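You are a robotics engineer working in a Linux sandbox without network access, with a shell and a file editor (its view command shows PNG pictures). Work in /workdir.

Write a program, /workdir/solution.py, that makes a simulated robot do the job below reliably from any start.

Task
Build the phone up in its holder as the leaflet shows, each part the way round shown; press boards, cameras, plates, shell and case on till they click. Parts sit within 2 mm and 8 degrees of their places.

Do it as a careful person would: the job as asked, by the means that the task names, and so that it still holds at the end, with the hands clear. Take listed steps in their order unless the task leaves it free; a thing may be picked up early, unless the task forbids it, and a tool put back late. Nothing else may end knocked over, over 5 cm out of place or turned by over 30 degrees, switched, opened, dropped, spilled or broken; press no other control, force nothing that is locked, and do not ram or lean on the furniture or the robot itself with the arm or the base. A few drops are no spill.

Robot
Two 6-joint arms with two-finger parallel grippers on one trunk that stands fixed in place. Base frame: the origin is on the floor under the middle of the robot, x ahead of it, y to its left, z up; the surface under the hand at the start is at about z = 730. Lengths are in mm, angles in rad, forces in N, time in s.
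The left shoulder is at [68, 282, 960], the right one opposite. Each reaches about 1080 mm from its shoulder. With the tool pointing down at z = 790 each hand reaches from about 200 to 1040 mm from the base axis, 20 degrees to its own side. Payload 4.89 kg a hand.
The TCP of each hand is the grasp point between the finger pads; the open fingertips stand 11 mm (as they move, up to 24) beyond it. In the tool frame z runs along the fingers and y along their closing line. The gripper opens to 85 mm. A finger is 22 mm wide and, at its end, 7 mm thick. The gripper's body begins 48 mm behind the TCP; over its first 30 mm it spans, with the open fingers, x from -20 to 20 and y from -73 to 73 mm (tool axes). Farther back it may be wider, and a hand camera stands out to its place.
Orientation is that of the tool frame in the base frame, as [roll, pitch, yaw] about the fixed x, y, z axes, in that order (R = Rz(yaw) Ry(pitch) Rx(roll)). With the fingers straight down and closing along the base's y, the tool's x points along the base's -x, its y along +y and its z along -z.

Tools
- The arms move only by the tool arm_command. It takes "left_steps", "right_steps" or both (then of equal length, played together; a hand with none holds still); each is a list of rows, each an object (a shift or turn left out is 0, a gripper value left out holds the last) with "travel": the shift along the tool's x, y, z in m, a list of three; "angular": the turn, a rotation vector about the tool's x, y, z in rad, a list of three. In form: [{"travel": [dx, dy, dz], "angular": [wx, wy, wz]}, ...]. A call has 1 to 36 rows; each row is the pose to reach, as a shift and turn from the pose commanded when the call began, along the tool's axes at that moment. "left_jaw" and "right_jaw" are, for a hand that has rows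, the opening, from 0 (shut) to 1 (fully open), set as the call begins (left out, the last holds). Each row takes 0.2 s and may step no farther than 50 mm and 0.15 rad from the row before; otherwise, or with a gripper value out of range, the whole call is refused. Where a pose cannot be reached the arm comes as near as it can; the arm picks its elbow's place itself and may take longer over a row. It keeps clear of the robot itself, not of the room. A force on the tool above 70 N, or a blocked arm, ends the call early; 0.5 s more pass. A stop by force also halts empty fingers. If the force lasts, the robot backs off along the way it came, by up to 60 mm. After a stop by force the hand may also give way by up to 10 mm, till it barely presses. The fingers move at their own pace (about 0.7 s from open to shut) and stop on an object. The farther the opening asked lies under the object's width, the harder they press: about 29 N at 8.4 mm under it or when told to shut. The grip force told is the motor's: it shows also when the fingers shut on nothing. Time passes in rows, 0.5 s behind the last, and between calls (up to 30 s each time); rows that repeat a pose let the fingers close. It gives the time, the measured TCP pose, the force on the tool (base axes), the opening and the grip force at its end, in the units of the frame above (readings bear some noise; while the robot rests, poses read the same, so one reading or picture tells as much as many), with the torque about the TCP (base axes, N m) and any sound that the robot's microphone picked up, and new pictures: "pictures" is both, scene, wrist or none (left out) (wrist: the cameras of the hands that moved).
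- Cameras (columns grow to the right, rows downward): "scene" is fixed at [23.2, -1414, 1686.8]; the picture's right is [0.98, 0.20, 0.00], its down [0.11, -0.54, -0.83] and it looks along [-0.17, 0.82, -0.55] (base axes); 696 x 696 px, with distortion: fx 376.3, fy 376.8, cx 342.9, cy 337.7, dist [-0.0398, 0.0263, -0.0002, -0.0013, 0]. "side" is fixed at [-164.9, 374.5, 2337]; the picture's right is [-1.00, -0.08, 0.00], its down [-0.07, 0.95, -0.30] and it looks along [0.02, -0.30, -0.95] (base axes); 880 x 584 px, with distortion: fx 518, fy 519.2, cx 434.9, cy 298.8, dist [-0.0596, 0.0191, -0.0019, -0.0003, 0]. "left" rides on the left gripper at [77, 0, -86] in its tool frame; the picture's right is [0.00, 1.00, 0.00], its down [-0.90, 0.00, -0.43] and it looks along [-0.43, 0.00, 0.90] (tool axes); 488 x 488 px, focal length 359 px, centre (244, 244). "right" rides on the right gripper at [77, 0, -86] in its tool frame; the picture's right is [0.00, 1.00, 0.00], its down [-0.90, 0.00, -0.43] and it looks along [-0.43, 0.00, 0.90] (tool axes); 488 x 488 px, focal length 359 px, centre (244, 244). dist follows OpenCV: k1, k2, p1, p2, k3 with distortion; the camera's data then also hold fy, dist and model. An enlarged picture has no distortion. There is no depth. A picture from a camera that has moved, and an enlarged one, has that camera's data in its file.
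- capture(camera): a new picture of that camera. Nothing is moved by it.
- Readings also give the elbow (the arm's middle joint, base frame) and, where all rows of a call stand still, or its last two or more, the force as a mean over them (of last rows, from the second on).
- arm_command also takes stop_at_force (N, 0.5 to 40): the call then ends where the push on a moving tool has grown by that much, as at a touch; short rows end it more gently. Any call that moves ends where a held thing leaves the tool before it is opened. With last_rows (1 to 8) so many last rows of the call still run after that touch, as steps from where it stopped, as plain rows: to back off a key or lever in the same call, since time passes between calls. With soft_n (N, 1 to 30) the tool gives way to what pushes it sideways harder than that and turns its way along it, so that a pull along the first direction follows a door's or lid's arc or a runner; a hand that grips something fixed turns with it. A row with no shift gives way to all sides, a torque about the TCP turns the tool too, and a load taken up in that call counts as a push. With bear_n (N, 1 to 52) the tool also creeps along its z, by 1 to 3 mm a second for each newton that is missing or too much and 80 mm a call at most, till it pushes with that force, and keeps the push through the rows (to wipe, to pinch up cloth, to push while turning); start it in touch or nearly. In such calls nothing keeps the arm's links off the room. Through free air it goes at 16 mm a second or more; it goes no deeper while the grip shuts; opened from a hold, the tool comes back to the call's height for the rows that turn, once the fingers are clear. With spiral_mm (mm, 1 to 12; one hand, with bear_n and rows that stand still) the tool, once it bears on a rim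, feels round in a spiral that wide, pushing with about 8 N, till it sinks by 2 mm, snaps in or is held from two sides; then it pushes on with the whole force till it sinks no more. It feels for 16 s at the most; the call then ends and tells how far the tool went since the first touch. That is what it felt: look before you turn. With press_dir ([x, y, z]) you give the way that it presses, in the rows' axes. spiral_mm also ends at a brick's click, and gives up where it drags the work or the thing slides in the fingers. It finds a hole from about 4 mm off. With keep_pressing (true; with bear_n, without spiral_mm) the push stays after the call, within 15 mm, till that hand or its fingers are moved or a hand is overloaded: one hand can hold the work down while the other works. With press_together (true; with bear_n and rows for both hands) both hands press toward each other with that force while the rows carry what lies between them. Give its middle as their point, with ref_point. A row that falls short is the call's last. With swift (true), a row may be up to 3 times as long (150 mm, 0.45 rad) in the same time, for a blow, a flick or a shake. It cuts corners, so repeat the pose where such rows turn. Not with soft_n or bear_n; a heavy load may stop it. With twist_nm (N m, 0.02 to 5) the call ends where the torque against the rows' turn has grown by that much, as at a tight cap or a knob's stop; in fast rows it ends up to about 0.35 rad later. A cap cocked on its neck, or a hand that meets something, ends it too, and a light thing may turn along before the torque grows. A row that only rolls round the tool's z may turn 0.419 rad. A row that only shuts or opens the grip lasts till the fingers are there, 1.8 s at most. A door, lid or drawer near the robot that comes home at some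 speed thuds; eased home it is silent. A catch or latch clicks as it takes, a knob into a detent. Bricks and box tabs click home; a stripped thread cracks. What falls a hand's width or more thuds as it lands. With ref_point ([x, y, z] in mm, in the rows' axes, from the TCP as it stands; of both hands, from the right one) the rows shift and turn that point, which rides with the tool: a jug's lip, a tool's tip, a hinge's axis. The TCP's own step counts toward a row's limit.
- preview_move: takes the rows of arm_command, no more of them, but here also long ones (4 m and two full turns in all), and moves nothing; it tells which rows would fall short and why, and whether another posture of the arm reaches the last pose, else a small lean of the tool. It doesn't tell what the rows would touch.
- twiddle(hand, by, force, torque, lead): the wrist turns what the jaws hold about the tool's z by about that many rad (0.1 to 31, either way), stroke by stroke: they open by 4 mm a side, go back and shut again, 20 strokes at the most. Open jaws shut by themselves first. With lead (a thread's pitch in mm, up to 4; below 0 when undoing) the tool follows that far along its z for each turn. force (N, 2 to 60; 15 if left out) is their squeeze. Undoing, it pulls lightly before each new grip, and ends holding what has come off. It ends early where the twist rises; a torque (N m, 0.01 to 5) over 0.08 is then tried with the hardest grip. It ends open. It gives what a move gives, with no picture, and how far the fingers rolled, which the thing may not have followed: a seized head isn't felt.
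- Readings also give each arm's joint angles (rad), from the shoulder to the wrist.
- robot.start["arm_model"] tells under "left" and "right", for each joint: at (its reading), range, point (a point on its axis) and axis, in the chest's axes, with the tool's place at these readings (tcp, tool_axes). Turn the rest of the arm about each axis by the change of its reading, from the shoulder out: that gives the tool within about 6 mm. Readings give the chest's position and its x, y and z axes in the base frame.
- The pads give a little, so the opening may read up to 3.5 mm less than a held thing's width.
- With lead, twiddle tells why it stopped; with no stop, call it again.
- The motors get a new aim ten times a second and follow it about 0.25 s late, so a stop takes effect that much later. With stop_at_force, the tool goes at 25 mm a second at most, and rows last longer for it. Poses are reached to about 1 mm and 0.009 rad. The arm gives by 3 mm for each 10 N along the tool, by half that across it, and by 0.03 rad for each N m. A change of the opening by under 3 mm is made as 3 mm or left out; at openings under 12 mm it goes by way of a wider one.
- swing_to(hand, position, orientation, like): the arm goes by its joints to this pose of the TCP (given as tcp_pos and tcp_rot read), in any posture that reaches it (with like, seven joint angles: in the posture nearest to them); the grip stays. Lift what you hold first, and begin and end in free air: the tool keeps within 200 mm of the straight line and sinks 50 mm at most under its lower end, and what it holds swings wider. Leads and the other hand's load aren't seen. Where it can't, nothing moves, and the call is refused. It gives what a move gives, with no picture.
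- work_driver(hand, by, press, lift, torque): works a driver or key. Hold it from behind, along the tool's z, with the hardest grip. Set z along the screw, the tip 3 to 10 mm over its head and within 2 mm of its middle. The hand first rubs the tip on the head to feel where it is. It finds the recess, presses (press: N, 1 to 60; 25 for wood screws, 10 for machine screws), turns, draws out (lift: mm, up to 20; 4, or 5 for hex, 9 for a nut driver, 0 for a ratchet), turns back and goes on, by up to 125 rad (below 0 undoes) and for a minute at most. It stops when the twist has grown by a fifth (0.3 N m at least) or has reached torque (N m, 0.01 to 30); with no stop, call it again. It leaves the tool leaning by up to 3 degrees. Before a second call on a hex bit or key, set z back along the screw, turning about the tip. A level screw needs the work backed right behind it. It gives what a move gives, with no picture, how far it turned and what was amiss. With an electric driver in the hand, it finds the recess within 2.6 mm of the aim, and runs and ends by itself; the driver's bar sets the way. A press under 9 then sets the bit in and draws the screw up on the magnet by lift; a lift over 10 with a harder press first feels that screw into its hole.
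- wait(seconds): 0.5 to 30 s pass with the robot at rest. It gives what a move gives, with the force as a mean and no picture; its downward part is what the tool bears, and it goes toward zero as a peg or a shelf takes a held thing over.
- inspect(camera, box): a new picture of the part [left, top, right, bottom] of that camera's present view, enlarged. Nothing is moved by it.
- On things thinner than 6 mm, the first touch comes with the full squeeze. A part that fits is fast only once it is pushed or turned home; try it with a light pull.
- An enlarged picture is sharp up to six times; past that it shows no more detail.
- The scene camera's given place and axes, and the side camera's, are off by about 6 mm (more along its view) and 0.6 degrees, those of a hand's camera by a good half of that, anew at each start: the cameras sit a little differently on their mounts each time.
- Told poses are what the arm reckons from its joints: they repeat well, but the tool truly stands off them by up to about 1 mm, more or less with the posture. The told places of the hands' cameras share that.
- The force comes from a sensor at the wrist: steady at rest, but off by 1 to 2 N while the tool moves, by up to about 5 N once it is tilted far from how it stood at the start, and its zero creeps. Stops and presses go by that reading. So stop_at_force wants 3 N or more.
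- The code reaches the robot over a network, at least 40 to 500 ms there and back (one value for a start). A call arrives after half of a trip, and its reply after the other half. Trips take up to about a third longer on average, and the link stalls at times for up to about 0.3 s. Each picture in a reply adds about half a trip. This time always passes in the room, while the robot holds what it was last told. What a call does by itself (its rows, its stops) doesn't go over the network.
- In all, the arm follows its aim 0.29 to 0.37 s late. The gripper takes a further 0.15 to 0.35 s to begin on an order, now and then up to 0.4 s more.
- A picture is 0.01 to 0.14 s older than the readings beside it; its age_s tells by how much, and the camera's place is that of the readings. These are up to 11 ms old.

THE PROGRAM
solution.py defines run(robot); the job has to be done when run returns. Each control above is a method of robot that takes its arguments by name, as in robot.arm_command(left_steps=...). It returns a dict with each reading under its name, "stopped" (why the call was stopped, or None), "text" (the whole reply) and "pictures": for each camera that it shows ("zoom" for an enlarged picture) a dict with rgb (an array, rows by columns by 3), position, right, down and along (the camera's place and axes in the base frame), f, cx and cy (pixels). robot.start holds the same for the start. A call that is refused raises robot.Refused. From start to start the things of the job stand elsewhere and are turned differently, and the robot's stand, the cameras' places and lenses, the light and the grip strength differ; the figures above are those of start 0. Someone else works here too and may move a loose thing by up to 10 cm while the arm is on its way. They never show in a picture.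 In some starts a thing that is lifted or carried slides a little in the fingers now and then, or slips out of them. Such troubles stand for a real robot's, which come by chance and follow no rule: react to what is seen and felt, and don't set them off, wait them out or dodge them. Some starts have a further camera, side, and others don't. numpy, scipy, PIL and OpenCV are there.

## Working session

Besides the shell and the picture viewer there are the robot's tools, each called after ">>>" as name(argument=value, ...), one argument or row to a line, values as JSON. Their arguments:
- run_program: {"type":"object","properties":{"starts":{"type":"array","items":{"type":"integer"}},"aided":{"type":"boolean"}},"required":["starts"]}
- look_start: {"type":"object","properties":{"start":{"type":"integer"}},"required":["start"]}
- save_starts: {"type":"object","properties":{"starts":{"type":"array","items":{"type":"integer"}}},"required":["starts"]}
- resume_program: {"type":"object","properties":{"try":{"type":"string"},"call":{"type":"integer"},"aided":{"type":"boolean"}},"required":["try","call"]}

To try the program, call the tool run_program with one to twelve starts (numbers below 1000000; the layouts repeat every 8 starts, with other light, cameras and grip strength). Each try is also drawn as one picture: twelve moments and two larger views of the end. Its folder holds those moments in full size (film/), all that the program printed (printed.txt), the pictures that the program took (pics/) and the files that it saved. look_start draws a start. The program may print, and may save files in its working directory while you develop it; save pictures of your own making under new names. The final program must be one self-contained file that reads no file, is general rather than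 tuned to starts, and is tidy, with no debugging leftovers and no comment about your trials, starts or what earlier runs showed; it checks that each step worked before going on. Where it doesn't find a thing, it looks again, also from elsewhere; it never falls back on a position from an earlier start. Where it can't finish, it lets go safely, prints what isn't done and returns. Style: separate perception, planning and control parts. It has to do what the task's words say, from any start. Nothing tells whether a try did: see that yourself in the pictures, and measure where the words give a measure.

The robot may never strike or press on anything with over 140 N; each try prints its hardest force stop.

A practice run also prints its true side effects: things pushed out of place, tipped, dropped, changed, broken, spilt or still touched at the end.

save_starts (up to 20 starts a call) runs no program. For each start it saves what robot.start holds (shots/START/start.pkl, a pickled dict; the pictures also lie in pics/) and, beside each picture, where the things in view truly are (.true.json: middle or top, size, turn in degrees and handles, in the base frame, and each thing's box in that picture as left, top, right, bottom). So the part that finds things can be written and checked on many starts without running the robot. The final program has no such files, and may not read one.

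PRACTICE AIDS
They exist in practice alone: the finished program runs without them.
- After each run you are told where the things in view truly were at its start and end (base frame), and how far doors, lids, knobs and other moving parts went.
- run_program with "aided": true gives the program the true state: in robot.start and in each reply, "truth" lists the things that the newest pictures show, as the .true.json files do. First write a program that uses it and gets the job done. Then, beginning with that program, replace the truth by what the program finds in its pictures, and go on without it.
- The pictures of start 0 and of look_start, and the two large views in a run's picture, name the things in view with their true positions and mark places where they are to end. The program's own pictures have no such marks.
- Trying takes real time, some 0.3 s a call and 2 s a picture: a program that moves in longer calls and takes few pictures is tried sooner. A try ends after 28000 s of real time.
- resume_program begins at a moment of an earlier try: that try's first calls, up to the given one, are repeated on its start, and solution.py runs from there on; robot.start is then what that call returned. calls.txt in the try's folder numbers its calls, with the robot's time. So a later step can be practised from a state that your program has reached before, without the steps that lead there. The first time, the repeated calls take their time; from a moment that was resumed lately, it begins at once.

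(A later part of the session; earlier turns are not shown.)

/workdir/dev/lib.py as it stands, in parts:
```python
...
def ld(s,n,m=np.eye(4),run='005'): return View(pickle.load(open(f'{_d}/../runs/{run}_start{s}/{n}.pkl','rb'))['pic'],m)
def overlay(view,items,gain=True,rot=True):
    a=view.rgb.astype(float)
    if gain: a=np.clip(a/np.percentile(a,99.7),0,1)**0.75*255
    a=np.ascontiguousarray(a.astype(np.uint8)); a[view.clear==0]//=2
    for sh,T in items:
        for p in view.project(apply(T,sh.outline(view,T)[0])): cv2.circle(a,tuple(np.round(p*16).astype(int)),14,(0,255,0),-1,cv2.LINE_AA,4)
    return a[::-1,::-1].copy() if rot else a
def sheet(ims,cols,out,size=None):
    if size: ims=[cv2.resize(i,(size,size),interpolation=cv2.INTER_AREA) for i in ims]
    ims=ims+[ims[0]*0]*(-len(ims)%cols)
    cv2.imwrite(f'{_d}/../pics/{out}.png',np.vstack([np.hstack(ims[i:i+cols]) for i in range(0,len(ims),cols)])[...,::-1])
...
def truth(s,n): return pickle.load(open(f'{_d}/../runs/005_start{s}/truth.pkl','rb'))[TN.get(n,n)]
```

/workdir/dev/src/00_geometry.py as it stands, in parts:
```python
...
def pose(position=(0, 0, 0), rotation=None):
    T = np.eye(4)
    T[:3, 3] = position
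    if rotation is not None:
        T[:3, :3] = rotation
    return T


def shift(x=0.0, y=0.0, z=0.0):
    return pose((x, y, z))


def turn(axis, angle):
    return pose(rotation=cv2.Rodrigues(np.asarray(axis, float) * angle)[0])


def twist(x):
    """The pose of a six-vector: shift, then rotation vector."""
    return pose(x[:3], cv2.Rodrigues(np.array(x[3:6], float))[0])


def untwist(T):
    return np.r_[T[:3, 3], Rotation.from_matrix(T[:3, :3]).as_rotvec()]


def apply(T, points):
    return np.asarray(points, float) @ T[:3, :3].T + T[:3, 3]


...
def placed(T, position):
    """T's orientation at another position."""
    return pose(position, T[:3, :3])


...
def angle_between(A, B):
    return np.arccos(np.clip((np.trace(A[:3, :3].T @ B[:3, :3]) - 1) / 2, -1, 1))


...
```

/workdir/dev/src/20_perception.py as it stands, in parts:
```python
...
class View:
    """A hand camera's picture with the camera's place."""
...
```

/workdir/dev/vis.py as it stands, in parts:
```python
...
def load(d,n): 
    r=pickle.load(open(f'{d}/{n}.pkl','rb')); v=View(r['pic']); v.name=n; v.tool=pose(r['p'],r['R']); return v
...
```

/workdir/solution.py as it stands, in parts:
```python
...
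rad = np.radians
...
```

```bash
cd /workdir; cat dev/t_dims.py; ls start0 start0/pics shots shots/0 shots/0/pics; ls runs/005_start8 | head -80; python -c "
import pickle
t=pickle.load(open('runs/005_start8/truth.pkl','rb'))
for k,v in t.items(): print(k,v)
"
```

```text
from lib import *
cal=pickle.load(open('cal.pkl','rb')); fits=pickle.load(open('fits.pkl','rb'))
F=['x','y','sx','sy','z0','z1','fillet']
for n in sys.argv[1:] or NAMES:
    pr=list(LOOKS[n]); data=[]
    for s in range(8,16):
        t=truth(s,n); T=fits[s,n]
        if t['tilt']>170: continue
        if t['tilt']==0: T=centred(SHAPES[n],levelled(T),apply(T,SHAPES[n].middle))
        for v in tviews(s,n,cal): data.append([v,T.copy(),t['tilt']==0])
    K=len(pr); p0=np.array([[getattr(p,f) for f in F] for p in pr],float); P=p0.copy()
    # parameter ties
    cols=[]
    def col(*items): 
        c=np.zeros((K,7))
        for k,f,w in items: c[k,F.index(f)]=w
        cols.append(c.ravel())
    marks=[k for k,p in enumerate(pr) if p.z0==p.z1]
    for k,p in enumerate(pr):
        if k and n in('board shield','antenna plate'): continue
        if k and n not in ('large camera','small camera','earpiece','vibration motor','loudspeaker'): col((k,'x',1)); col((k,'y',1))
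        if p.corner*2==p.sx or 'camera' in n: col((k,'sx',1),(k,'sy',1))
        else: col((k,'sx',1)); col((k,'sy',1))
        if p.z0!=p.z1:
            if k==0: col((0,'z1',1),*[(j,'z0',1) for j in range(1,K) if pr[j].z0==p.z1],*[(j,'z1',1) for j in range(1,K) if pr[j].z1==p.z1])
            elif n!='SIM carrier': col((k,'z1',1))
            if p.fillet: col((k,'fillet',1))
    if n in('board shield','antenna plate'):
        col(*[(k,'x',pr[k].x/10) for k in marks]); col(*[(k,'y',pr[k].y/10) for k in marks]); col(*[(k,f,1) for k in marks for f in('sx','sy')])
    B=np.array(cols).T
    for it,reach in enumerate([7,6,5,4,3,3,2.5,2,2,2]):
        pr=[p._replace(**dict(zip(F,map(float,r)))) for p,r in zip(pr,P)]
        pr=[p._replace(corner=p.sx/2) if o.corner*2==o.sx else p for p,o in zip(pr,LOOKS[n])]
        sh=Shape(pr); rows=[];rhs=[];W=[]; N=B.shape[1]+6*len(data)
        for j,(v,T,flat) in enumerate(data):
            idx=sh.outline(v,T)[2]; pts,found,nr,w=trace(sh,v,T,reach)
            M=v.inverse@T; q=apply(M,pts); miss=((found-v.project(apply(T,pts)))*nr).sum(1)
            pull=np.c_[nr,-(nr*q[:,:2]).sum(1)/q[:,2]]*v.f/q[:,2:]@M[:3,:3]
            J=np.zeros((len(pts),N)); J[:,B.shape[1]+6*j:][:,:6]=np.c_[pull,np.cross(pts,pull)]
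            Jp=np.zeros((len(pts),K,7))
            for i,e in enumerate(idx):
                k=sh.owner[e]-1; p=pr[k]; pl,al,n1,n2,out=sh.edges[e]
                u=(pl[:2]-[p.x,p.y])/[p.sx/2-p.fillet,p.sy/2-p.fillet]
                top=0.5 if abs(al[2])>.5 else float(n1[2]>0)
                ac=(pts[i]-pl)/max(p.fillet,1e-6)
                Jp[i,k]=[pull[i,0],pull[i,1],pull[i,0]*u[0]/2,pull[i,1]*u[1]/2,pull[i,2]*(1-top),pull[i,2]*top,pull[i]@(ac-out)]
            J[:,:B.shape[1]]=Jp.reshape(len(pts),-1)@B
            rows.append(J); rhs.append(miss); W.append(w/(1+(miss/(0.35*reach))**2))
        J=np.vstack(rows); r=np.concatenate(rhs); W=np.concatenate(W)
        H=(J.T*W)@J; g=J.T@(W*r); nb=B.shape[1]
        H[:nb,:nb]+=np.eye(nb)*20; g[:nb]+=5*np.linalg.lstsq(B,(p0-P).ravel(),rcond=None)[0]
        for j in range(len(data)):
            a=nb+6*j; H[a:a+6,a:a+6]+=np.diag([1,1,1,100,100,100.])
            if data[j][2]:
                H[a+3,a+3]+=1e6; H[a+4,a+4]+=1e6; g[a+3:a+5]+=1e6*untwist(inv(data[j][1])@levelled(data[j][1]))[3:5]
            for j2 in range(j-j%3,j):
                b=nb+6*j2; d=untwist(inv(data[j][1])@data[j2][1]); w=np.diag([30,30,30,1e6,1e6,1e6])
                H[a:a+6,a:a+6]+=w; H[b:b+6,b:b+6]+=w; H[a:a+6,b:b+6]-=w; H[b:b+6,a:a+6]-=w; g[a:a+6]+=w@d; g[b:b+6]-=w@d
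        x=np.linalg.solve(H,g); P=P+(B@x[:nb]).reshape(K,7); P[:,6]=np.where(p0[:,6]>0,np.clip(P[:,6],0.02,None),0)
        for j in range(len(data)): data[j][1]=data[j][1]@twist(x[nb+6*j:][:6])
    zs=[np.mean([d[1][2,3] for d in data[j:j+3]])-cal[8+j//3+(n=='earpiece' and j>=18),'r' if n in RIGHT else 'l'][1][2,3]+750 for j in range(0,len(data),3) if data[j][2]]
    print(n,'edges %.2f'%np.mean([support(sh,[v],[T])[0] for v,T,_ in data]),'z',np.array(zs))
    for k in range(K):
        if k<5 or k==K-1:
            cs=[]
            for v,T,_ in data:
                lab=cv2.erode((sh.paint(v,T)==k+1).astype(np.uint8),np.ones((3,3)))
                if lab.sum()>5: cs.append(np.median(v.rgb[lab>0],0))
            print('   ',P[k],np.median(cs,0))
shots:
0
1
10
11
12
13
14
15
2
3
4
5
6
7
8
9

shots/0:
pics
start.pkl

shots/0/pics:
000_left.json
000_left.png
000_left.true.json
000_right.json
000_right.png
000_right.true.json
000_scene.json
000_scene.png
000_scene.true.json
000_side.json
000_side.png
000_side.true.json

start0:
pics

start0/pics:
000_left.json
000_left.png
000_right.json
000_right.png
000_scene.json
000_scene.png
000_side.json
000_side.png
antenna_plate0.pkl
antenna_plate1.pkl
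antenna_plate2.pkl
board_shield0.pkl
board_shield1.pkl
board_shield2.pkl
bumper_case0.pkl
bumper_case1.pkl
bumper_case2.pkl
calls.txt
charging_board0.pkl
charging_board1.pkl
charging_board2.pkl
earpiece0.pkl
earpiece1.pkl
earpiece2.pkl
film
film.png
large_camera0.pkl
large_camera1.pkl
large_camera2.pkl
lcal0.pkl
lcal1.pkl
lcal2.pkl
lcal3.pkl
lithium_battery0.pkl
lithium_battery1.pkl
lithium_battery2.pkl
loudspeaker0.pkl
loudspeaker1.pkl
loudspeaker2.pkl
ltray.pkl
lwide.pkl
main_board0.pkl
main_board1.pkl
main_board2.pkl
pics
printed.txt
rcal0.pkl
rcal1.pkl
rcal2.pkl
rcal3.pkl
rear_shell0.pkl
rear_shell1.pkl
rear_shell2.pkl
rtray.pkl
rwide.pkl
sim_carrier0.pkl
sim_carrier1.pkl
sim_carrier2.pkl
small_camera0.pkl
small_camera1.pkl
small_camera2.pkl
solution.py
truth.pkl
vibration_motor0.pkl
vibration_motor1.pkl
vibration_motor2.pkl
earpiece {'name': 'earpiece', 'centre': [583.0, 247.0, 736.0], 'size': [7.0, 15.0, 5.0], 'yaw': -97.0, 'tilt': 0, 'foot_top_z': [733.0, 738.0]}
loudspeaker {'name': 'loudspeaker', 'centre': [481.0, 217.0, 736.0], 'size': [19.0, 25.0, 6.0], 'yaw': -92.0, 'tilt': 0, 'foot_top_z': [733.0, 739.0]}
lithium battery {'name': 'lithium battery', 'centre': [630.0, -165.0, 743.0], 'size': [63.0, 51.0, 6.0], 'yaw': -90.0, 'tilt': 0, 'foot_top_z': [740.0, 746.0]}
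sim carrier {'name': 'sim carrier', 'centre': [630.0, -250.0, 741.0], 'size': [15.0, 23.0, 2.0], 'yaw': -90.0, 'tilt': 0, 'foot_top_z': [740.0, 742.0]}
main board {'name': 'main board', 'centre': [530.0, 195.0, 741.0], 'size': [26.0, 34.0, 3.0], 'yaw': -90.0, 'tilt': 0, 'foot_top_z': [740.0, 743.0]}
board shield {'name': 'board shield', 'centre': [602.0, 197.0, 739.0], 'size': [26.0, 34.0, 1.0], 'yaw': -95.0, 'tilt': 18, 'foot_top_z': [733.0, 745.0]}
large camera {'name': 'large camera', 'centre': [440.0, 195.0, 744.0], 'size': [14.0, 14.0, 7.0], 'yaw': -90.0, 'tilt': 0, 'foot_top_z': [740.0, 747.0]}
small camera {'name': 'small camera', 'centre': [530.0, 140.0, 743.0], 'size': [10.0, 10.0, 7.0], 'yaw': -90.0, 'tilt': 0, 'foot_top_z': [740.0, 747.0]}
charging board {'name': 'charging board', 'centre': [606.0, 156.0, 739.0], 'size': [19.0, 22.0, 4.0], 'yaw': -92.0, 'tilt': 24, 'foot_top_z': [733.0, 744.0]}
antenna plate {'name': 'antenna plate', 'centre': [530.0, 255.0, 741.0], 'size': [19.0, 49.0, 1.0], 'yaw': -90.0, 'tilt': 0, 'foot_top_z': [740.0, 741.0]}
rear shell {'name': 'rear shell', 'centre': [440.0, -200.0, 743.0], 'size': [128.0, 57.0, 6.0], 'yaw': -90.0, 'tilt': 0, 'foot_top_z': [740.0, 746.0]}
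bumper case {'name': 'bumper case', 'centre': [536.0, -212.0, 745.0], 'size': [132.0, 61.0, 11.0], 'yaw': -96.0, 'tilt': 0, 'foot_top_z': [740.0, 751.0]}
precision driver {'name': 'precision driver', 'centre': [662.0, 387.0, 795.0], 'size': [12.0, 12.0, 122.0], 'yaw': -90.0, 'tilt': 1, 'foot_top_z': [734.0, 856.0]}
vibration motor {'name': 'vibration motor', 'centre': [440.0, 140.0, 743.0], 'size': [7.0, 14.0, 6.0], 'yaw': -90.0, 'tilt': 0, 'foot_top_z': [740.0, 746.0]}
phone chassis {'name': 'phone chassis', 'centre': [580.0, 0.0, 755.0], 'size': [128.0, 57.0, 10.0], 'yaw': -90.0, 'tilt': 0, 'foot_top_z': [750.0, 760.0]}
```

View /workdir/start0/pics/000_left.png

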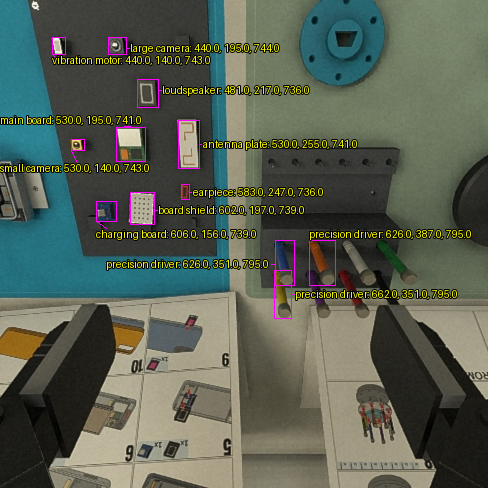

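View /workdir/start0/pics/000_right.png

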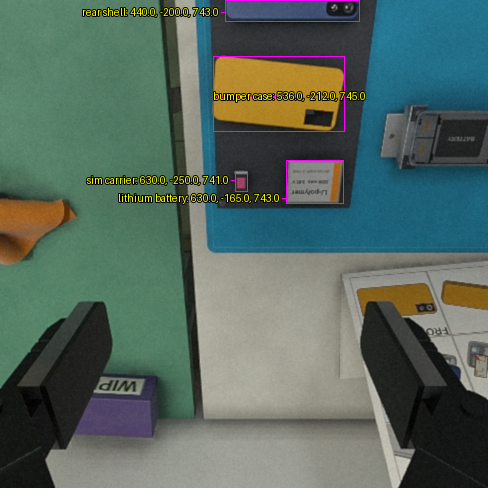

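```bash
cd /workdir/dev; cat > t_v.py <<'E'
from lib import *
sheet([overlay(ld(s,'ltray'),[]) for s in range(8,16)],4,'a')
sheet([overlay(ld(s,'rtray'),[]) for s in range(8,16)],4,'b',400)
sheet([overlay(ld(8,'lcal%d'%k),[]) for k in range(4)]+[overlay(ld(8,'lwide'),[]),overlay(ld(9,'rwide'),[])],3,'c',600)
E
python t_v.py; ls ../runs/004_start3
```

```text
bat.pkl
bat2.pkl
c00.pkl
c00a.pkl
c00b.pkl
c01.pkl
c02.pkl
c02a.pkl
c02b.pkl
c03.pkl
c03a.pkl
c03b.pkl
c04.pkl
c04a.pkl
c04b.pkl
c05.pkl
c06.pkl
c07.pkl
c08.pkl
c08a.pkl
c08b.pkl
c09.pkl
c09a.pkl
c09b.pkl
c10.pkl
c11.pkl
c11a.pkl
c11b.pkl
c12.pkl
c13.pkl
calls.txt
case.pkl
case2.pkl
film
film.png
fin0.pkl
fin0z.pkl
open10.pkl
open20.pkl
open30.pkl
open55.pkl
open70.pkl
pics
printed.txt
shell.pkl
shell2.pkl
side0.pkl
side0z.pkl
side1.pkl
side1z.pkl
sim.pkl
sim2.pkl
slot.pkl
solution.py
```

View /workdir/pics/a.png

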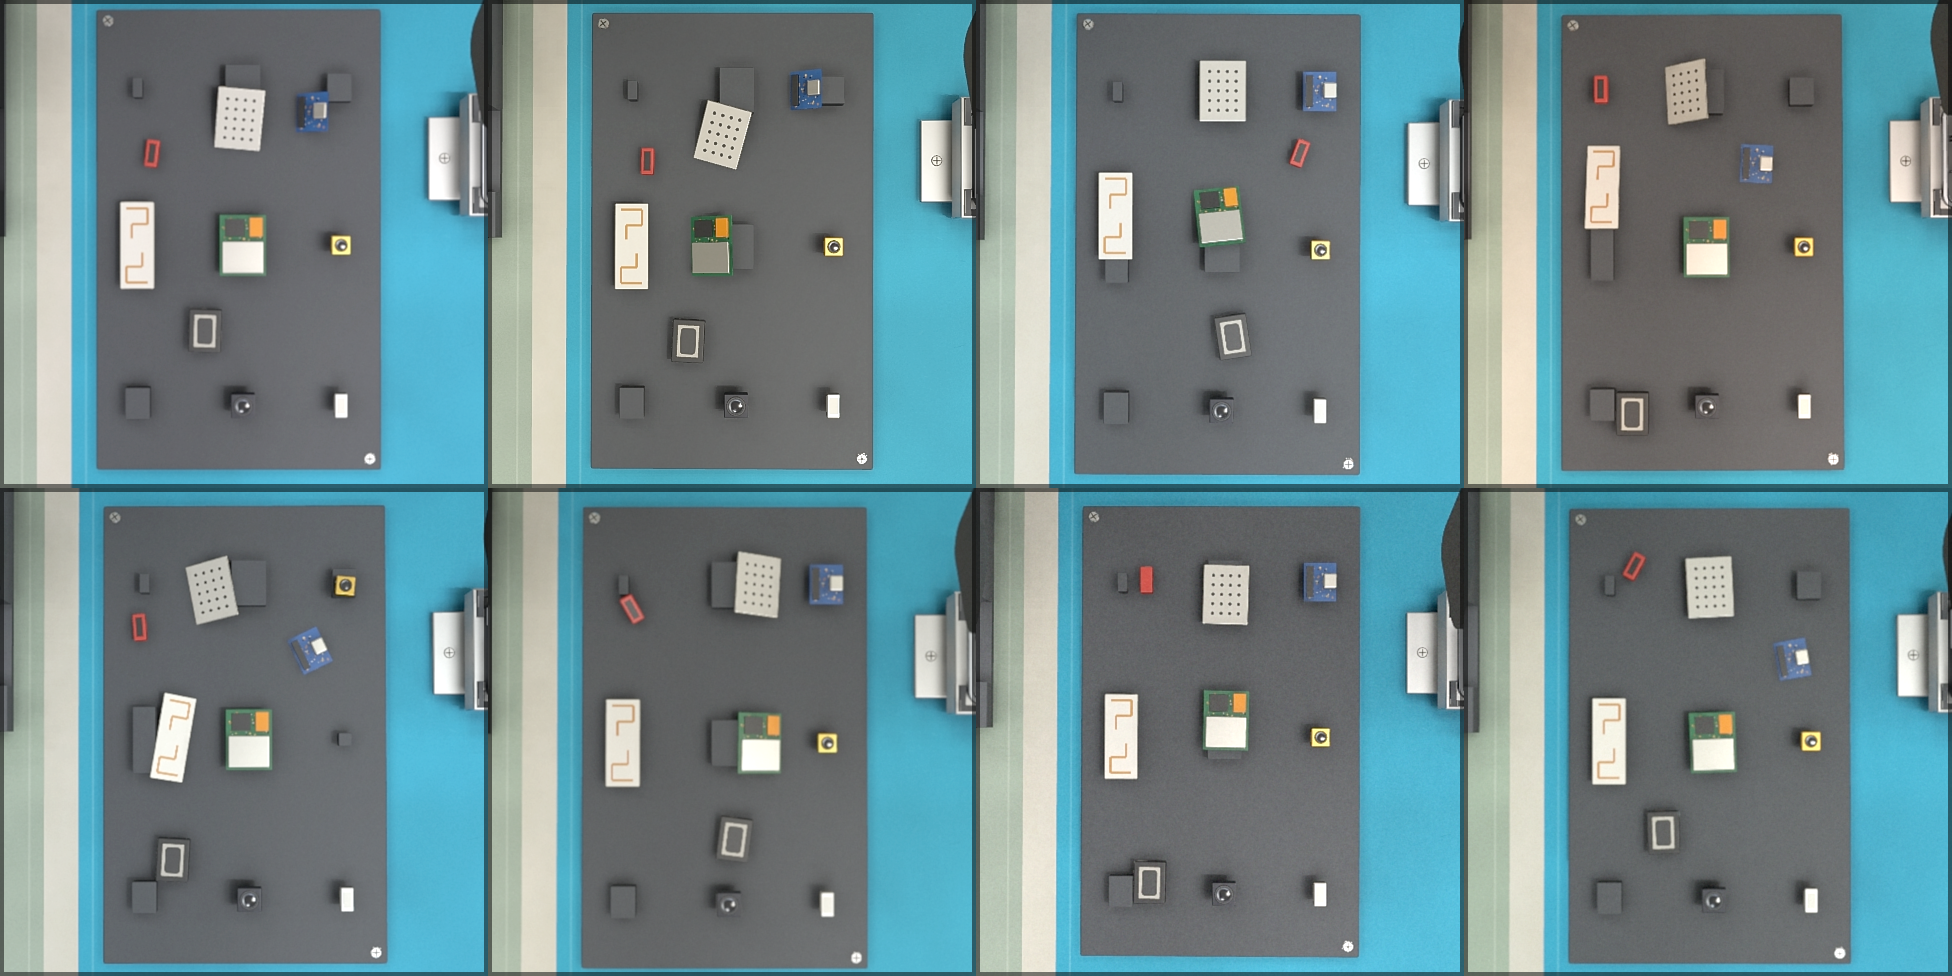

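View /workdir/pics/b.png

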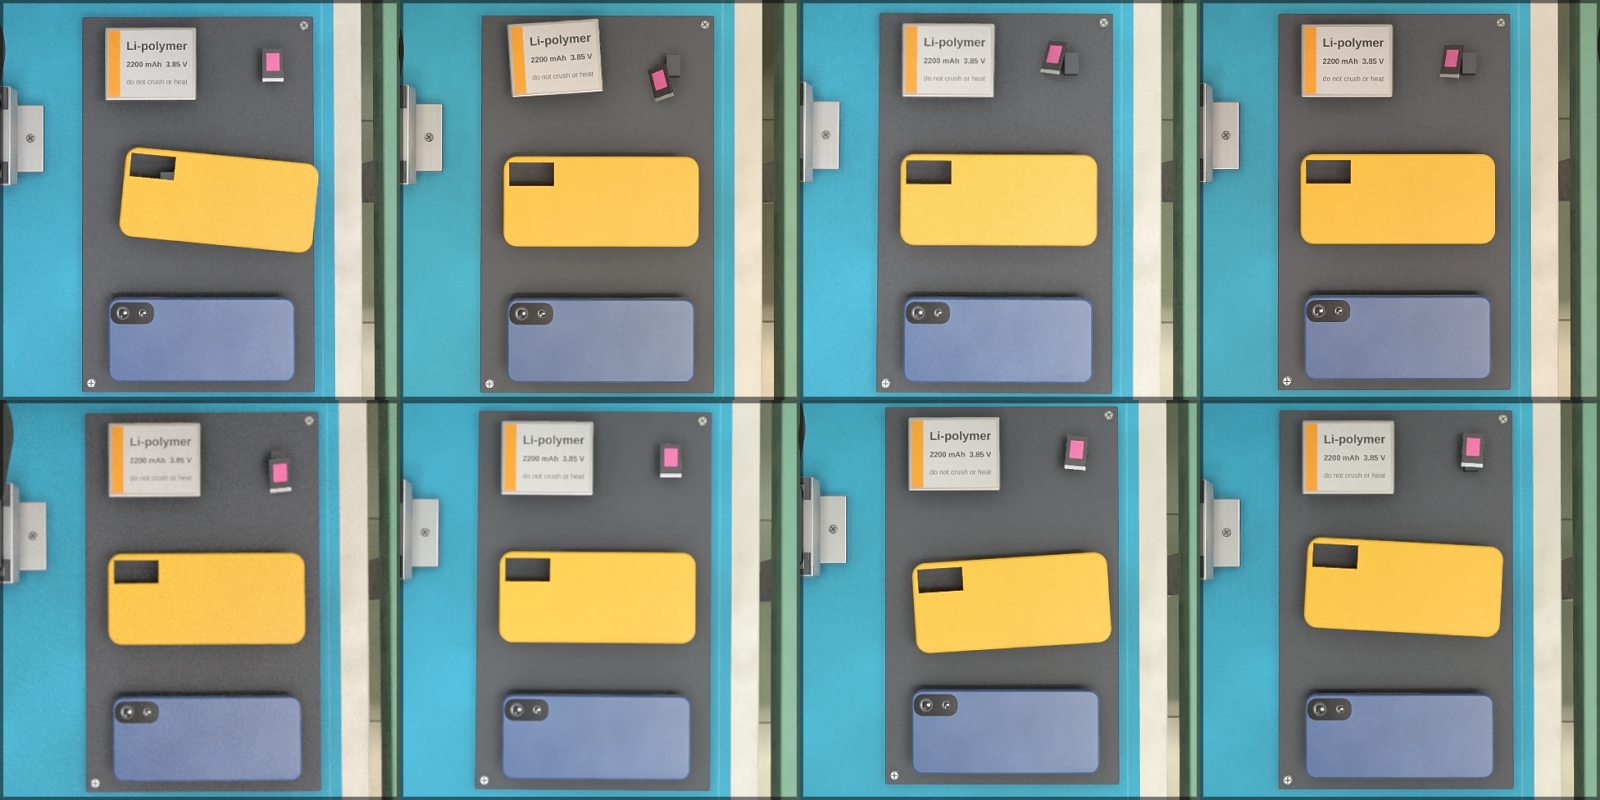

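View /workdir/pics/c.png

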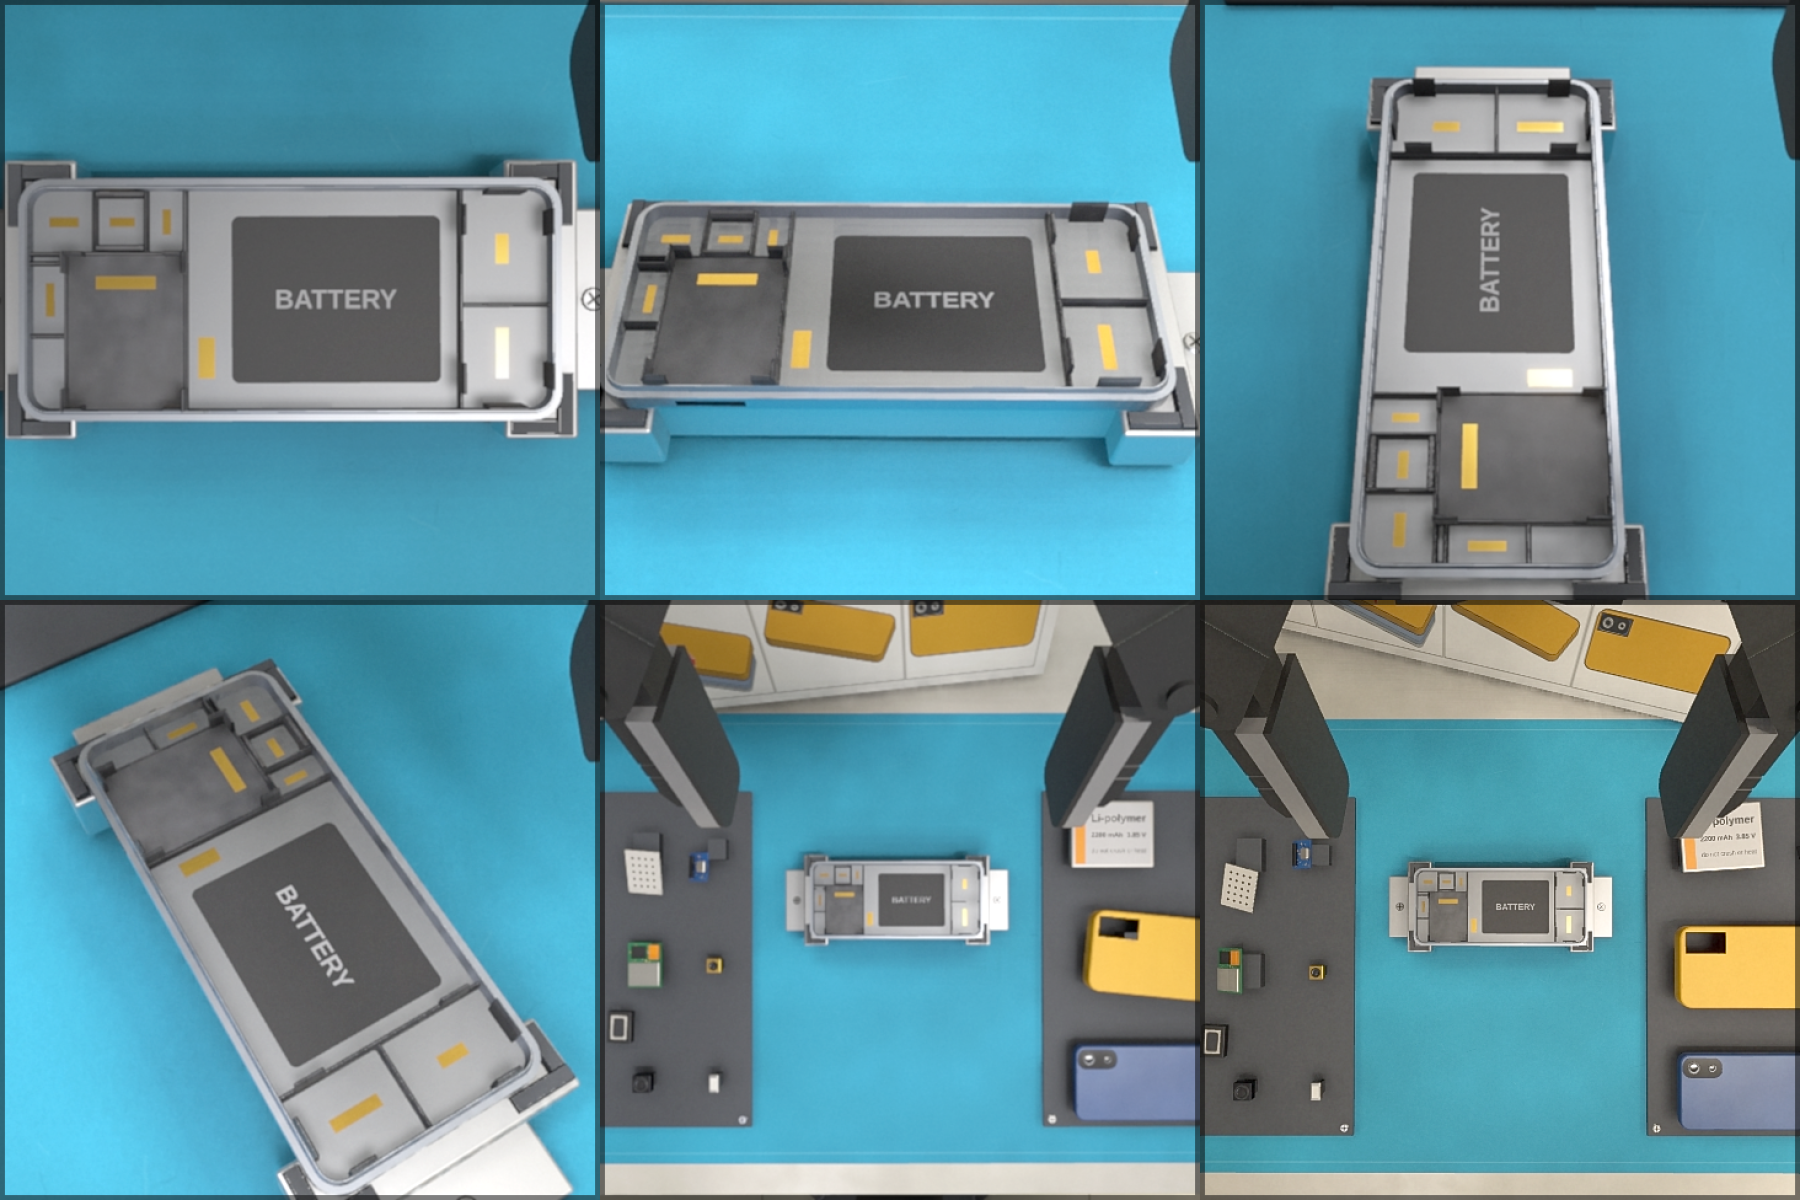

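```bash
cd /workdir; ls runs/005_start8/pics | head -12; cat runs/005_start8/pics/$(ls runs/005_start8/pics | grep json | head -1); head -c 1500 runs/005_start8/calls.txt; echo; cat runs/005_start8/printed.txt | head; python -c "
import pickle
s=pickle.load(open('shots/0/start.pkl','rb'))
for k,v in s.items():
    if k=='pictures':
        for c,p in v.items(): print(c,{a:(b if a!='rgb' else b.shape) for a,b in p.items()})
    elif k!='text': print(k,v)
"; df -h /workdir | tail -1
```

```text
000_left.json
000_left.png
000_right.json
000_right.png
000_scene.json
000_scene.png
000_side.json
000_side.png
002_left.json
002_left.png
008_zoom.json
008_zoom.png
{"position": [577.9, 339.6, 1124.4], "right": [-0.0011, 1.0, 0.001], "down": [0.9029, 0.0006, 0.43], "along": [0.43, 0.0013, -0.9029], "f": 358.7, "cx": 244.0, "cy": 244.0, "age_s": 0.025}1 2.9 s arm_command
2 3.1 s capture
3 4.4 s wait
4 5.6 s wait
5 6.8 s wait
6 8.8 s arm_command
7 9.0 s inspect
8 11.4 s arm_command
9 11.6 s inspect
10 15.7 s arm_command
11 15.9 s inspect
12 21.5 s arm_command
13 21.7 s inspect
14 24.9 s arm_command
15 25.2 s inspect
16 27.6 s arm_command
17 27.8 s inspect
18 29.6 s arm_command
19 29.9 s inspect
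20 31.9 s arm_command
21 32.1 s inspect
22 33.9 s arm_command
23 34.1 s inspect
24 35.9 s arm_command
25 36.1 s inspect
26 37.9 s arm_command
27 38.1 s inspect
28 39.9 s arm_command
29 40.1 s inspect
30 41.8 s arm_command
31 42.0 s inspect
32 43.8 s arm_command
33 44.0 s inspect
34 46.5 s arm_command
35 46.7 s inspect
36 48.5 s arm_command
37 48.7 s inspect
38 50.3 s arm_command
39 50.5 s inspect
40 52.3 s arm_command
41 52.6 s inspect
42 54.4 s arm_command
43 54.6 s inspect
44 56.4 s arm_command
45 56.6 s inspect
46 58.5 s arm_command
47 58.7 s inspect
48 60.5 s arm_command
49 60.7 s inspect
50 62.5 s arm_command
51 62.7 s inspect
52 66.2 s arm_command
53 66.4 s inspect
54 68.2 s arm_command
55 68.5 s inspect
56 70.3 s arm_command
57 70.5 s inspect
58 72.3 s arm_command
59 72.5 s inspect
60 74.3 s arm_command
61 74.6 s inspect
62 76.4 s arm_command
63 76.6 s inspect
64 78.4 s arm_command
65 78.7 s inspect
66 80.3 s arm_command
67 80.5 s inspect
68 82.3 s arm_command
69 82.5 s inspect
70 85.6 s arm_command
71 88.4 s arm_command
72 88.7 s capture
73 90.7 s arm_command
74 90.9 s inspect
75 93.3 s arm_command
76 93.5 s inspect
77 97.5 s
settle [610.5   0.  972. ] [610.7718822    0.         972.50513357]
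settle [610.5   0.  972. ]
settle [610.5   0.  972. ]
settle [610.5   0.  972. ]
stopped None
time 0.0
left_tcp_pos [537.4, 313.8, 1041.0]
left_tcp_rot [-3.142, 0.0, 3.141]
left_contact_force [0.0, 0.0, 0.0]
left_ft_torque [0.0, 0.0, 0.0]
left_opening 85.1
left_gripper_force 0.0
left_joint angles [-0.059, -0.019, 0.0, 1.854, 1.834, 1.571, -0.058]
left_elbow [52.1, 413.0, 1385.0]
right_tcp_pos [592.5, -249.4, 1066.7]
right_tcp_rot [-3.141, -0.002, -3.141]
right_contact_force [0.0, 0.0, 0.0]
right_ft_torque [0.0, 0.0, 0.0]
right_opening 85.1
right_gripper_force 0.1
right_joint angles [0.068, 0.136, 0.0, 1.62, 1.754, 1.571, 0.068]
right_elbow [116.8, -409.1, 1380.8]
chest position [-0.0, -0.0, 960.0]
chest axes [[1.0, 0.0, 0.0], [0.0, 1.0, 0.0], [0.0, 0.0, 1.0]]
scene {'position': array([   23.2, -1414. ,  1686.8]), 'right': array([0.9788, 0.2049, 0.    ]), 'down': array([ 0.1133, -0.5412, -0.8333]), 'along': array([-0.1708,  0.8156, -0.5529]), 'f': 376.3, 'cx': 342.9, 'cy': 337.7, 'fy': 376.8, 'dist': array([-0.0398,  0.0263, -0.0002, -0.0013,  0.    ]), 'model': 'radial', 'age_s': 0.077, 'rgb': (696, 696, 3)}
right {'position': array([ 516.1, -249.7, 1153.5]), 'right': array([2.0e-04, 1.0e+00, 1.3e-03]), 'down': array([ 9.032e-01, -8.000e-04,  4.293e-01]), 'along': array([ 0.4293,  0.001 , -0.9032]), 'f': 358.7, 'cx': 244.0, 'cy': 244.0, 'age_s': 0.026, 'rgb': (488, 488, 3)}
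left {'position': array([ 459.3,  313.7, 1126. ]), 'right': array([-4.0e-04,  1.0e+00,  1.8e-03]), 'down': array([ 9.025e-01, -4.000e-04,  4.305e-01]), 'along': array([ 0.4305,  0.0018, -0.9025]), 'f': 358.7, 'cx': 244.0, 'cy': 244.0, 'age_s': 0.018, 'rgb': (488, 488, 3)}
side {'position': array([-164.9,  374.5, 2337. ]), 'right': array([-0.9972, -0.0754,  0.    ]), 'down': array([-0.0718,  0.9499, -0.3042]), 'along': array([ 0.0229, -0.3033, -0.9526]), 'f': 518.0, 'cx': 434.9, 'cy': 298.8, 'fy': 519.2, 'dist': array([-0.0596,  0.0191, -0.0019, -0.0003,  0.    ]), 'model': 'radial', 'age_s': 0.085, 'rgb': (584, 880, 3)}
arm_model {'left': {'at': [-0.05864, -0.0192, 0.0, 1.85284, 1.83382, 1.57115, -0.05829], 'range': [[-2.96706, 2.96706], [-1.65806, 1.95477], [0.0, 0.0], [0.03491, 2.86234], [-1.15192, 4.76475], [-2.96706, 2.96706], [-3.05433, 3.05433]], 'point': [[60.0, 420.0, 0.0], [68.1, 282.2, 0.0], [68.1, 282.2, 0.0], [52.2, 412.5, 424.9], [430.1, 434.7, 323.1], [437.6, 307.9, 323.1], [537.4, 313.8, 223.1]], 'axis': [[0.0, 0.0, -1.0], [-0.0585, 0.9983, 0.0], [0.0, 0.0, 0.0], [-0.0585, 0.9983, 0.0], [0.0585, -0.9983, 0.0], [0.9983, 0.0585, 0.0001], [-0.0001, -0.0004, 1.0]], 'slides': [False, False, False, False, False, False, False], 'tcp': [537.4, 313.8, 81.0], 'tool_axes': [[-1.0, -0.0002, -0.0001], [-0.0002, 1.0, 0.0004], [0.0001, 0.0004, -1.0]]}, 'right': {'at': [0.06807, 0.13666, 0.0, 1.61932, 1.75475, 1.5708, 0.06842], 'range': [[-2.96706, 2.96706], [-1.65806, 1.95477], [0.0, 0.0], [0.03491, 2.86234], [-1.15192, 4.76475], [-2.96706, 2.96706], [-3.05433, 3.05433]], 'point': [[60.0, -420.0, 0.0], [50.6, -282.3, 0.0], [50.6, -282.3, 0.0], [117.3, -409.1, 421.0], [501.7, -382.9, 348.9], [493.1, -256.2, 348.9], [592.7, -249.4, 248.8]], 'axis': [[0.0, 0.0, 1.0], [-0.068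, 0.9977, 0.0], [0.0, 0.0, 0.0], [-0.068, 0.9977, 0.0], [0.068, -0.9977, 0.0], [-0.9977, -0.068, 0.0011], [-0.0011, 0.0, -1.0]], 'slides': [False, False, False, False, False, False, False], 'tcp': [592.6, -249.4, 106.7], 'tool_axes': [[-1.0, 0.0003, 0.0011], [0.0003, 1.0, 0.0], [-0.0011, 0.0, -1.0]]}}
/dev/vda        252G  2.1G   80G   3% /
```

```bash
cd /workdir/dev; cat > src/40_control.py <<'E'
# ======================================================================================
# Control
# ======================================================================================

class Trouble(Exception):
    """A step did not go as planned."""


def glide(start, end, step=40.0, angle=0.13):
    """Poses on the straight way from start to end, the end included."""
    x = untwist(inv(start) @ end)
    count = int(max(1, np.ceil(norm(x[:3]) / step), np.ceil(norm(x[3:]) / angle)))
    return [start @ twist(x * k / count) for k in range(1, count + 1)]


class Arm:
    """One arm with its gripper and camera."""

    def __init__(self, robot, side):
        self.robot, self.side = robot, side
        self.mount = np.eye(4)
        self.read(robot.start)
        self.aim = self.tcp
        self.jaw = self.opening

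    def read(self, reply):
        rotation = Rotation.from_euler('xyz', reply[self.side + '_tcp_rot']).as_matrix()
        self.tcp = pose(reply[self.side + '_tcp_pos'], rotation)
        self.force = np.array(reply[self.side + '_contact_force'], float)
        self.torque = np.array(reply[self.side + '_ft_torque'], float)
        self.opening = float(reply[self.side + '_opening'])
        self.grip = float(reply[self.side + '_gripper_force'])
        self.stopped, self.text = reply['stopped'], reply.get('text', '')

    def play(self, poses, jaw=None, **options):
        """Runs through the poses; tells whether the call came to its end without a stop."""
        for first in range(0, len(poses), 36):
            batch = poses[first:first + 36]
            rows = [untwist(inv(self.aim) @ T) for T in batch]
            options[self.side + '_steps'] = [dict(travel=(x[:3] / 1000).tolist(), angular=x[3:].tolist()) for x in rows]
            if jaw is not None:
                self.jaw = float(np.clip(jaw, 0, WIDEST))
                options[self.side + '_jaw'] = self.jaw / WIDEST
            self.read(self.robot.arm_command(**options))
            self.aim = self.tcp if self.stopped else batch[-1]
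            if self.stopped:
                return False
        return True

    def go(self, *targets, step=40.0, rest=1, **options):
        poses = [self.aim]
        for target in targets:
            poses += glide(poses[-1], target, step)
        return self.play(poses[1:] + poses[-1:] * rest, **options)

    def settle(self, target, tolerance=0.12):
        """Brings the tool's reading to the target, in free air."""
        for _ in range(3):
            self.aim = self.tcp
            self.go(target, rest=2)
            if norm(self.tcp[:3, 3] - target[:3, 3]) < tolerance:
                break

    def wait(self, seconds=0.5):
        self.read(self.robot.wait(seconds=seconds))

    def camera(self):
        return self.tcp @ CAMERA @ self.mount

    def look(self, point=None, radius=None):
        """A picture; of a ball of that radius about the point, if these are given."""
        if point is None:
            return View(self.robot.capture(camera=self.side)['pictures'][self.side], self.mount)
        q = apply(inv(self.camera()), point)
        half = int(np.clip(FOCAL * radius / q[2], 41, PIXELS // 2))
        u, v = np.clip(q[:2] / q[2] * FOCAL + PIXELS / 2, half, PIXELS - half).astype(int).tolist()
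        reply = self.robot.inspect(camera=self.side, box=[u - half, v - half, u + half, v + half])
        return View(reply['pictures']['zoom'], self.mount)


E
cat > src/30_planning.py <<'E'
# ======================================================================================
# Planning
# ======================================================================================

WIDEST, FOCAL, PIXELS = 85.0, 359.0, 488
CAMERA = pose((77, 0, -86), [[0, -0.9025, -0.4307], [1, 0, 0], [0, -0.4307, 0.9025]])


def upright(yaw=0.0, pitch=0.0, roll=0.0):
    """The tool pointing down, in degrees: leant sideways, then forwards, then turned about the vertical."""
    return turn(EZ, rad(yaw)) @ turn(EX, rad(roll)) @ turn(EY, rad(pitch)) @ turn(EY, np.pi)


def viewpoint(point, yaw, pitch, distance):
    """The tool pose at which the camera looks at the point from that distance."""
    camera = upright(yaw, pitch) @ CAMERA
    return placed(camera, point - distance * camera[:3, 2]) @ inv(CAMERA)


E
cat > build.py <<'E'
import sys,glob,os
d=os.path.dirname(os.path.abspath(__file__))
src=''.join(open(f).read() for f in sorted(glob.glob(d+'/src/[0-9]*.py')))
src=src.rstrip('\n')+'\n'
for f in sys.argv[1:]: src+='\n\n'+open(f).read()
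open(d+'/../solution.py','w').write(src)
E
cat > x1.py <<'E'
np.set_printoptions(precision=2,suppress=True,linewidth=170)
def run(robot):
    A=Arm(robot,'left')
    P=np.array([485,150,733.])
    def touch(R,jaw,z0,step=0.5,f=3,depth=14):
        T=placed(R,[P[0],P[1],z0])
        A.go(T,jaw=jaw,rest=4); A.settle(T); f0=A.force.copy()
        A.go(shift(z=-depth)@T,step=step,stop_at_force=f)
        a=A.tcp.copy(); fa=A.force-f0; st=A.stopped
        A.wait(); 
        print('jaw',jaw,A.opening,'z',a[:3,3]-P,fa,'later',A.tcp[:3,3]-P,A.force-f0,np.degrees(angle_between(R,A.tcp)).round(2),st)
        A.aim=A.tcp
        return T
    A.go(placed(upright(),P+[0,0,60]))
    T=touch(upright(),0,763); print(A.text)
    for k in range(4):
        A.go(shift(z=-1.5)@A.aim,rest=3); print('push',A.tcp[:3,3]-P,A.aim[:3,3]-P,A.force)
    A.go(T)
    P[1]=180
    for jaw in (0,7,14,19,26,35,50,61,73,85):
        T=touch(upright(),jaw,761 if jaw<55 else 756); A.go(shift(z=5)@T)
    for p in (10,20,30,45,-10,-20,-30,-45):
        T=touch(upright(0,p),0,764); A.go(shift(z=5)@T)
    for p in (10,20,30):
        T=touch(upright(0,0,p),0,763); A.go(shift(z=5)@T)
    for st,f in ((0.25,3),(1,3),(2,3),(5,3),(1,6)):
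        T=touch(upright(),0,760,st,f,8); A.go(shift(z=5)@T)
    T=placed(upright(),[P[0],P[1],759]); A.go(T); 
    for b in (4,10,25):
        A.play([A.aim]*8,bear_n=b); print('bear',b,A.tcp[:3,3]-P,A.force,A.stopped); 
        A.play([A.aim]*3); print('after',A.tcp[:3,3]-P,A.force)
        A.aim=A.tcp; A.go(shift(z=10)@A.tcp); print('up',A.tcp[:3,3]-P,A.aim[:3,3]-P); A.settle(T)
    print(A.text)
    A.go(shift(z=60)@T)
E
python build.py x1.py
```

```text
(no output)
```

>>> run_program(
  starts=[3],
  aided=true,
)

```text
start 3: the program ran to its end; ended at 339 s after 214 calls; force stops 1, the hardest at 70 N; side effects: none; picture: runs/006_start3/film.png
truly, at the start (base frame, mm): earpiece middle [620.0, 255.0, 743.0], turned -90.0 degrees; loudspeaker middle [434.0, 238.0, 736.0], turned -90.0 degrees; lithium battery middle [630.0, -165.0, 743.0], turned -90.0 degrees; sim carrier middle [632.0, -238.0, 737.0], turned -99.0 degrees; main board middle [530.0, 195.0, 741.0], turned -90.0 degrees; board shield middle [619.0, 206.0, 740.0], turned -86.0 degrees; large camera middle [440.0, 195.0, 744.0], turned -90.0 degrees; small camera middle [530.0, 140.0, 743.0], turned -90.0 degrees; charging board middle [579.0, 166.0, 735.0], turned -93.0 degrees; antenna plate middle [565.0, 255.0, 738.0], turned -90.0 degrees; rear shell middle [440.0, -200.0, 743.0], turned -90.0 degrees; bumper case middle [535.0, -200.0, 745.0], turned -90.0 degrees; precision driver middle [626.0, 351.0, 795.0], turned -90.0 degrees; precision driver middle [662.0, 351.0, 795.0], turned -90.0 degrees; precision driver middle [626.0, 387.0, 795.0], turned -90.0 degrees; precision driver middle [662.0, 387.0, 795.0], turned -90.0 degrees
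truly, at the end (base frame, mm): earpiece middle [620.0, 255.0, 743.0], turned -90.0 degrees; loudspeaker middle [434.0, 238.0, 736.0], turned -90.0 degrees; lithium battery middle [630.0, -165.0, 743.0], turned -90.0 degrees; sim carrier middle [632.0, -238.0, 737.0], turned -99.0 degrees; main board middle [530.0, 195.0, 741.0], turned -90.0 degrees; board shield middle [619.0, 206.0, 740.0], turned -86.0 degrees; large camera middle [440.0, 195.0, 744.0], turned -90.0 degrees; small camera middle [530.0, 140.0, 743.0], turned -90.0 degrees; charging board middle [579.0, 166.0, 735.0], turned -93.0 degrees; antenna plate middle [565.0, 255.0, 738.0], turned -90.0 degrees; rear shell middle [440.0, -200.0, 743.0], turned -90.0 degrees; bumper case middle [535.0, -200.0, 745.0], turned -90.0 degrees; spare bit middle [548.0, 367.0, 748.0], turned -90.0 degrees; phone chassis middle [580.0, 0.0, 755.0], turned -90.0 degrees; precision driver middle [626.0, 351.0, 795.0], turned -90.0 degrees; spare bit middle [548.0, 392.0, 748.0], turned -90.0 degrees
tool changed by as much as was asked; the commanded pose now lies on the row's line, as far along as the tool got
jaw 0 0.0 z [ 0.1 -0.5 24.6] [0.3 0.2 1. ] later [ 0.1 -0.5 24.6] [0.5 0.6 0.6] 0.4 stopped in row 5 (left hand): the force on the tool changed by as much as was asked; the commanded pose now lies on the row's line, as far along as the tool got
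jaw 0 0.0 z [-0.3 -0.6 24.2] [-0.3 -0.4  0.6] later [-0.3 -0.6 24.2] [-0.4 -0.1  0.5] 0.31 stopped in row 4 (left hand): the force on the tool changed by as much as was asked; the commanded pose now lies on the row's line, as far along as the tool got
jaw 0 0.0 z [ 0.2  0.1 24.3] [ 0.  -0.7  0.7] later [ 0.1  0.1 24.3] [ 0.  -0.3  0.4] 0.55 stopped in row 3 (left hand): the force on the tool changed by as much as was asked; the commanded pose now lies on the row's line, as far along as the tool got
jaw 0 0.0 z [-0.4 -0.1 24.2] [ 0.6 -0.4  0.5] later [-0.4 -0.1 24.2] [0.5 0.  0.2] 0.47 stopped in row 7 (left hand): the force on the tool changed by as much as was asked; the commanded pose now lies on the row's line, as far along as the tool got
bear 4 [ 0.  -0.6 24. ] [0.3 0.5 3.3] None
after [ 0.  -0.6 24. ] [0.3 0.6 3.6]
up [-0.2 -0.4 32.7] [ 0.  -0.6 34. ]
bear 10 [ 0.9  0.7 24.3] [-1.8  0.9  9.4] None
after [ 0.9  0.7 24.3] [-1.8  0.7  9.1]
up [ 0.2  0.6 31.2] [ 0.9  0.7 34.3]
bear 25 [-0.1 -0.1 24.3] [1.1 1.1 1.7] stopped in row 2 (left hand): the force on the tool passed its limit at 70 N (the readings are from after the stop); the commanded pose is now the measured one
after [-0.3 -0.2 24.3] [0.6 0.3 0.6]
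up [-0.3 -0.2 34. ] [-0.3 -0.2 34.3]
time: 337.3
left_tcp_pos: [484.8, 180.5, 758.4]
left_tcp_rot: [3.14, 0.0, -3.138]
left_contact_force: [0.4, 0.8, 1.0]
left_mean force: [0.43, 0.71, 0.99]
left_ft_torque: [-0.12, 0.05, -0.01]
left_opening: 0.0
left_gripper_force: 27.2
left_joint angles: [0.236, 0.44, 0.0, 2.201, 2.641, 1.573, 0.239]
left_elbow: [235.1, 371.2, 1344.1]
right_tcp_pos: [664.4, -233.2, 1068.9]
right_tcp_rot: [3.142, 0.0, 3.142]
right_contact_force: [-0.2, -0.9, -0.2]
right_mean force: [-0.25, -0.9, -0.27]
right_ft_torque: [0.15, -0.02, 0.02]
right_opening: 85.2
right_gripper_force: 0.0
right_joint angles: [0.086, 0.311, 0.0, 1.398, 1.709, 1.571, 0.086]
right_elbow: [189.1, -401.9, 1364.9]
left joints allow a turn about the tool's z of: [3.142, -2.793]
chest position: [0.0, 0.1, 959.9]
chest axes: [[1.0, 0.0, 0.0], [0.0, 1.0, 0.0], [0.0, 0.0, 1.0]]
stops so far: 1, the hardest at 70 N
```

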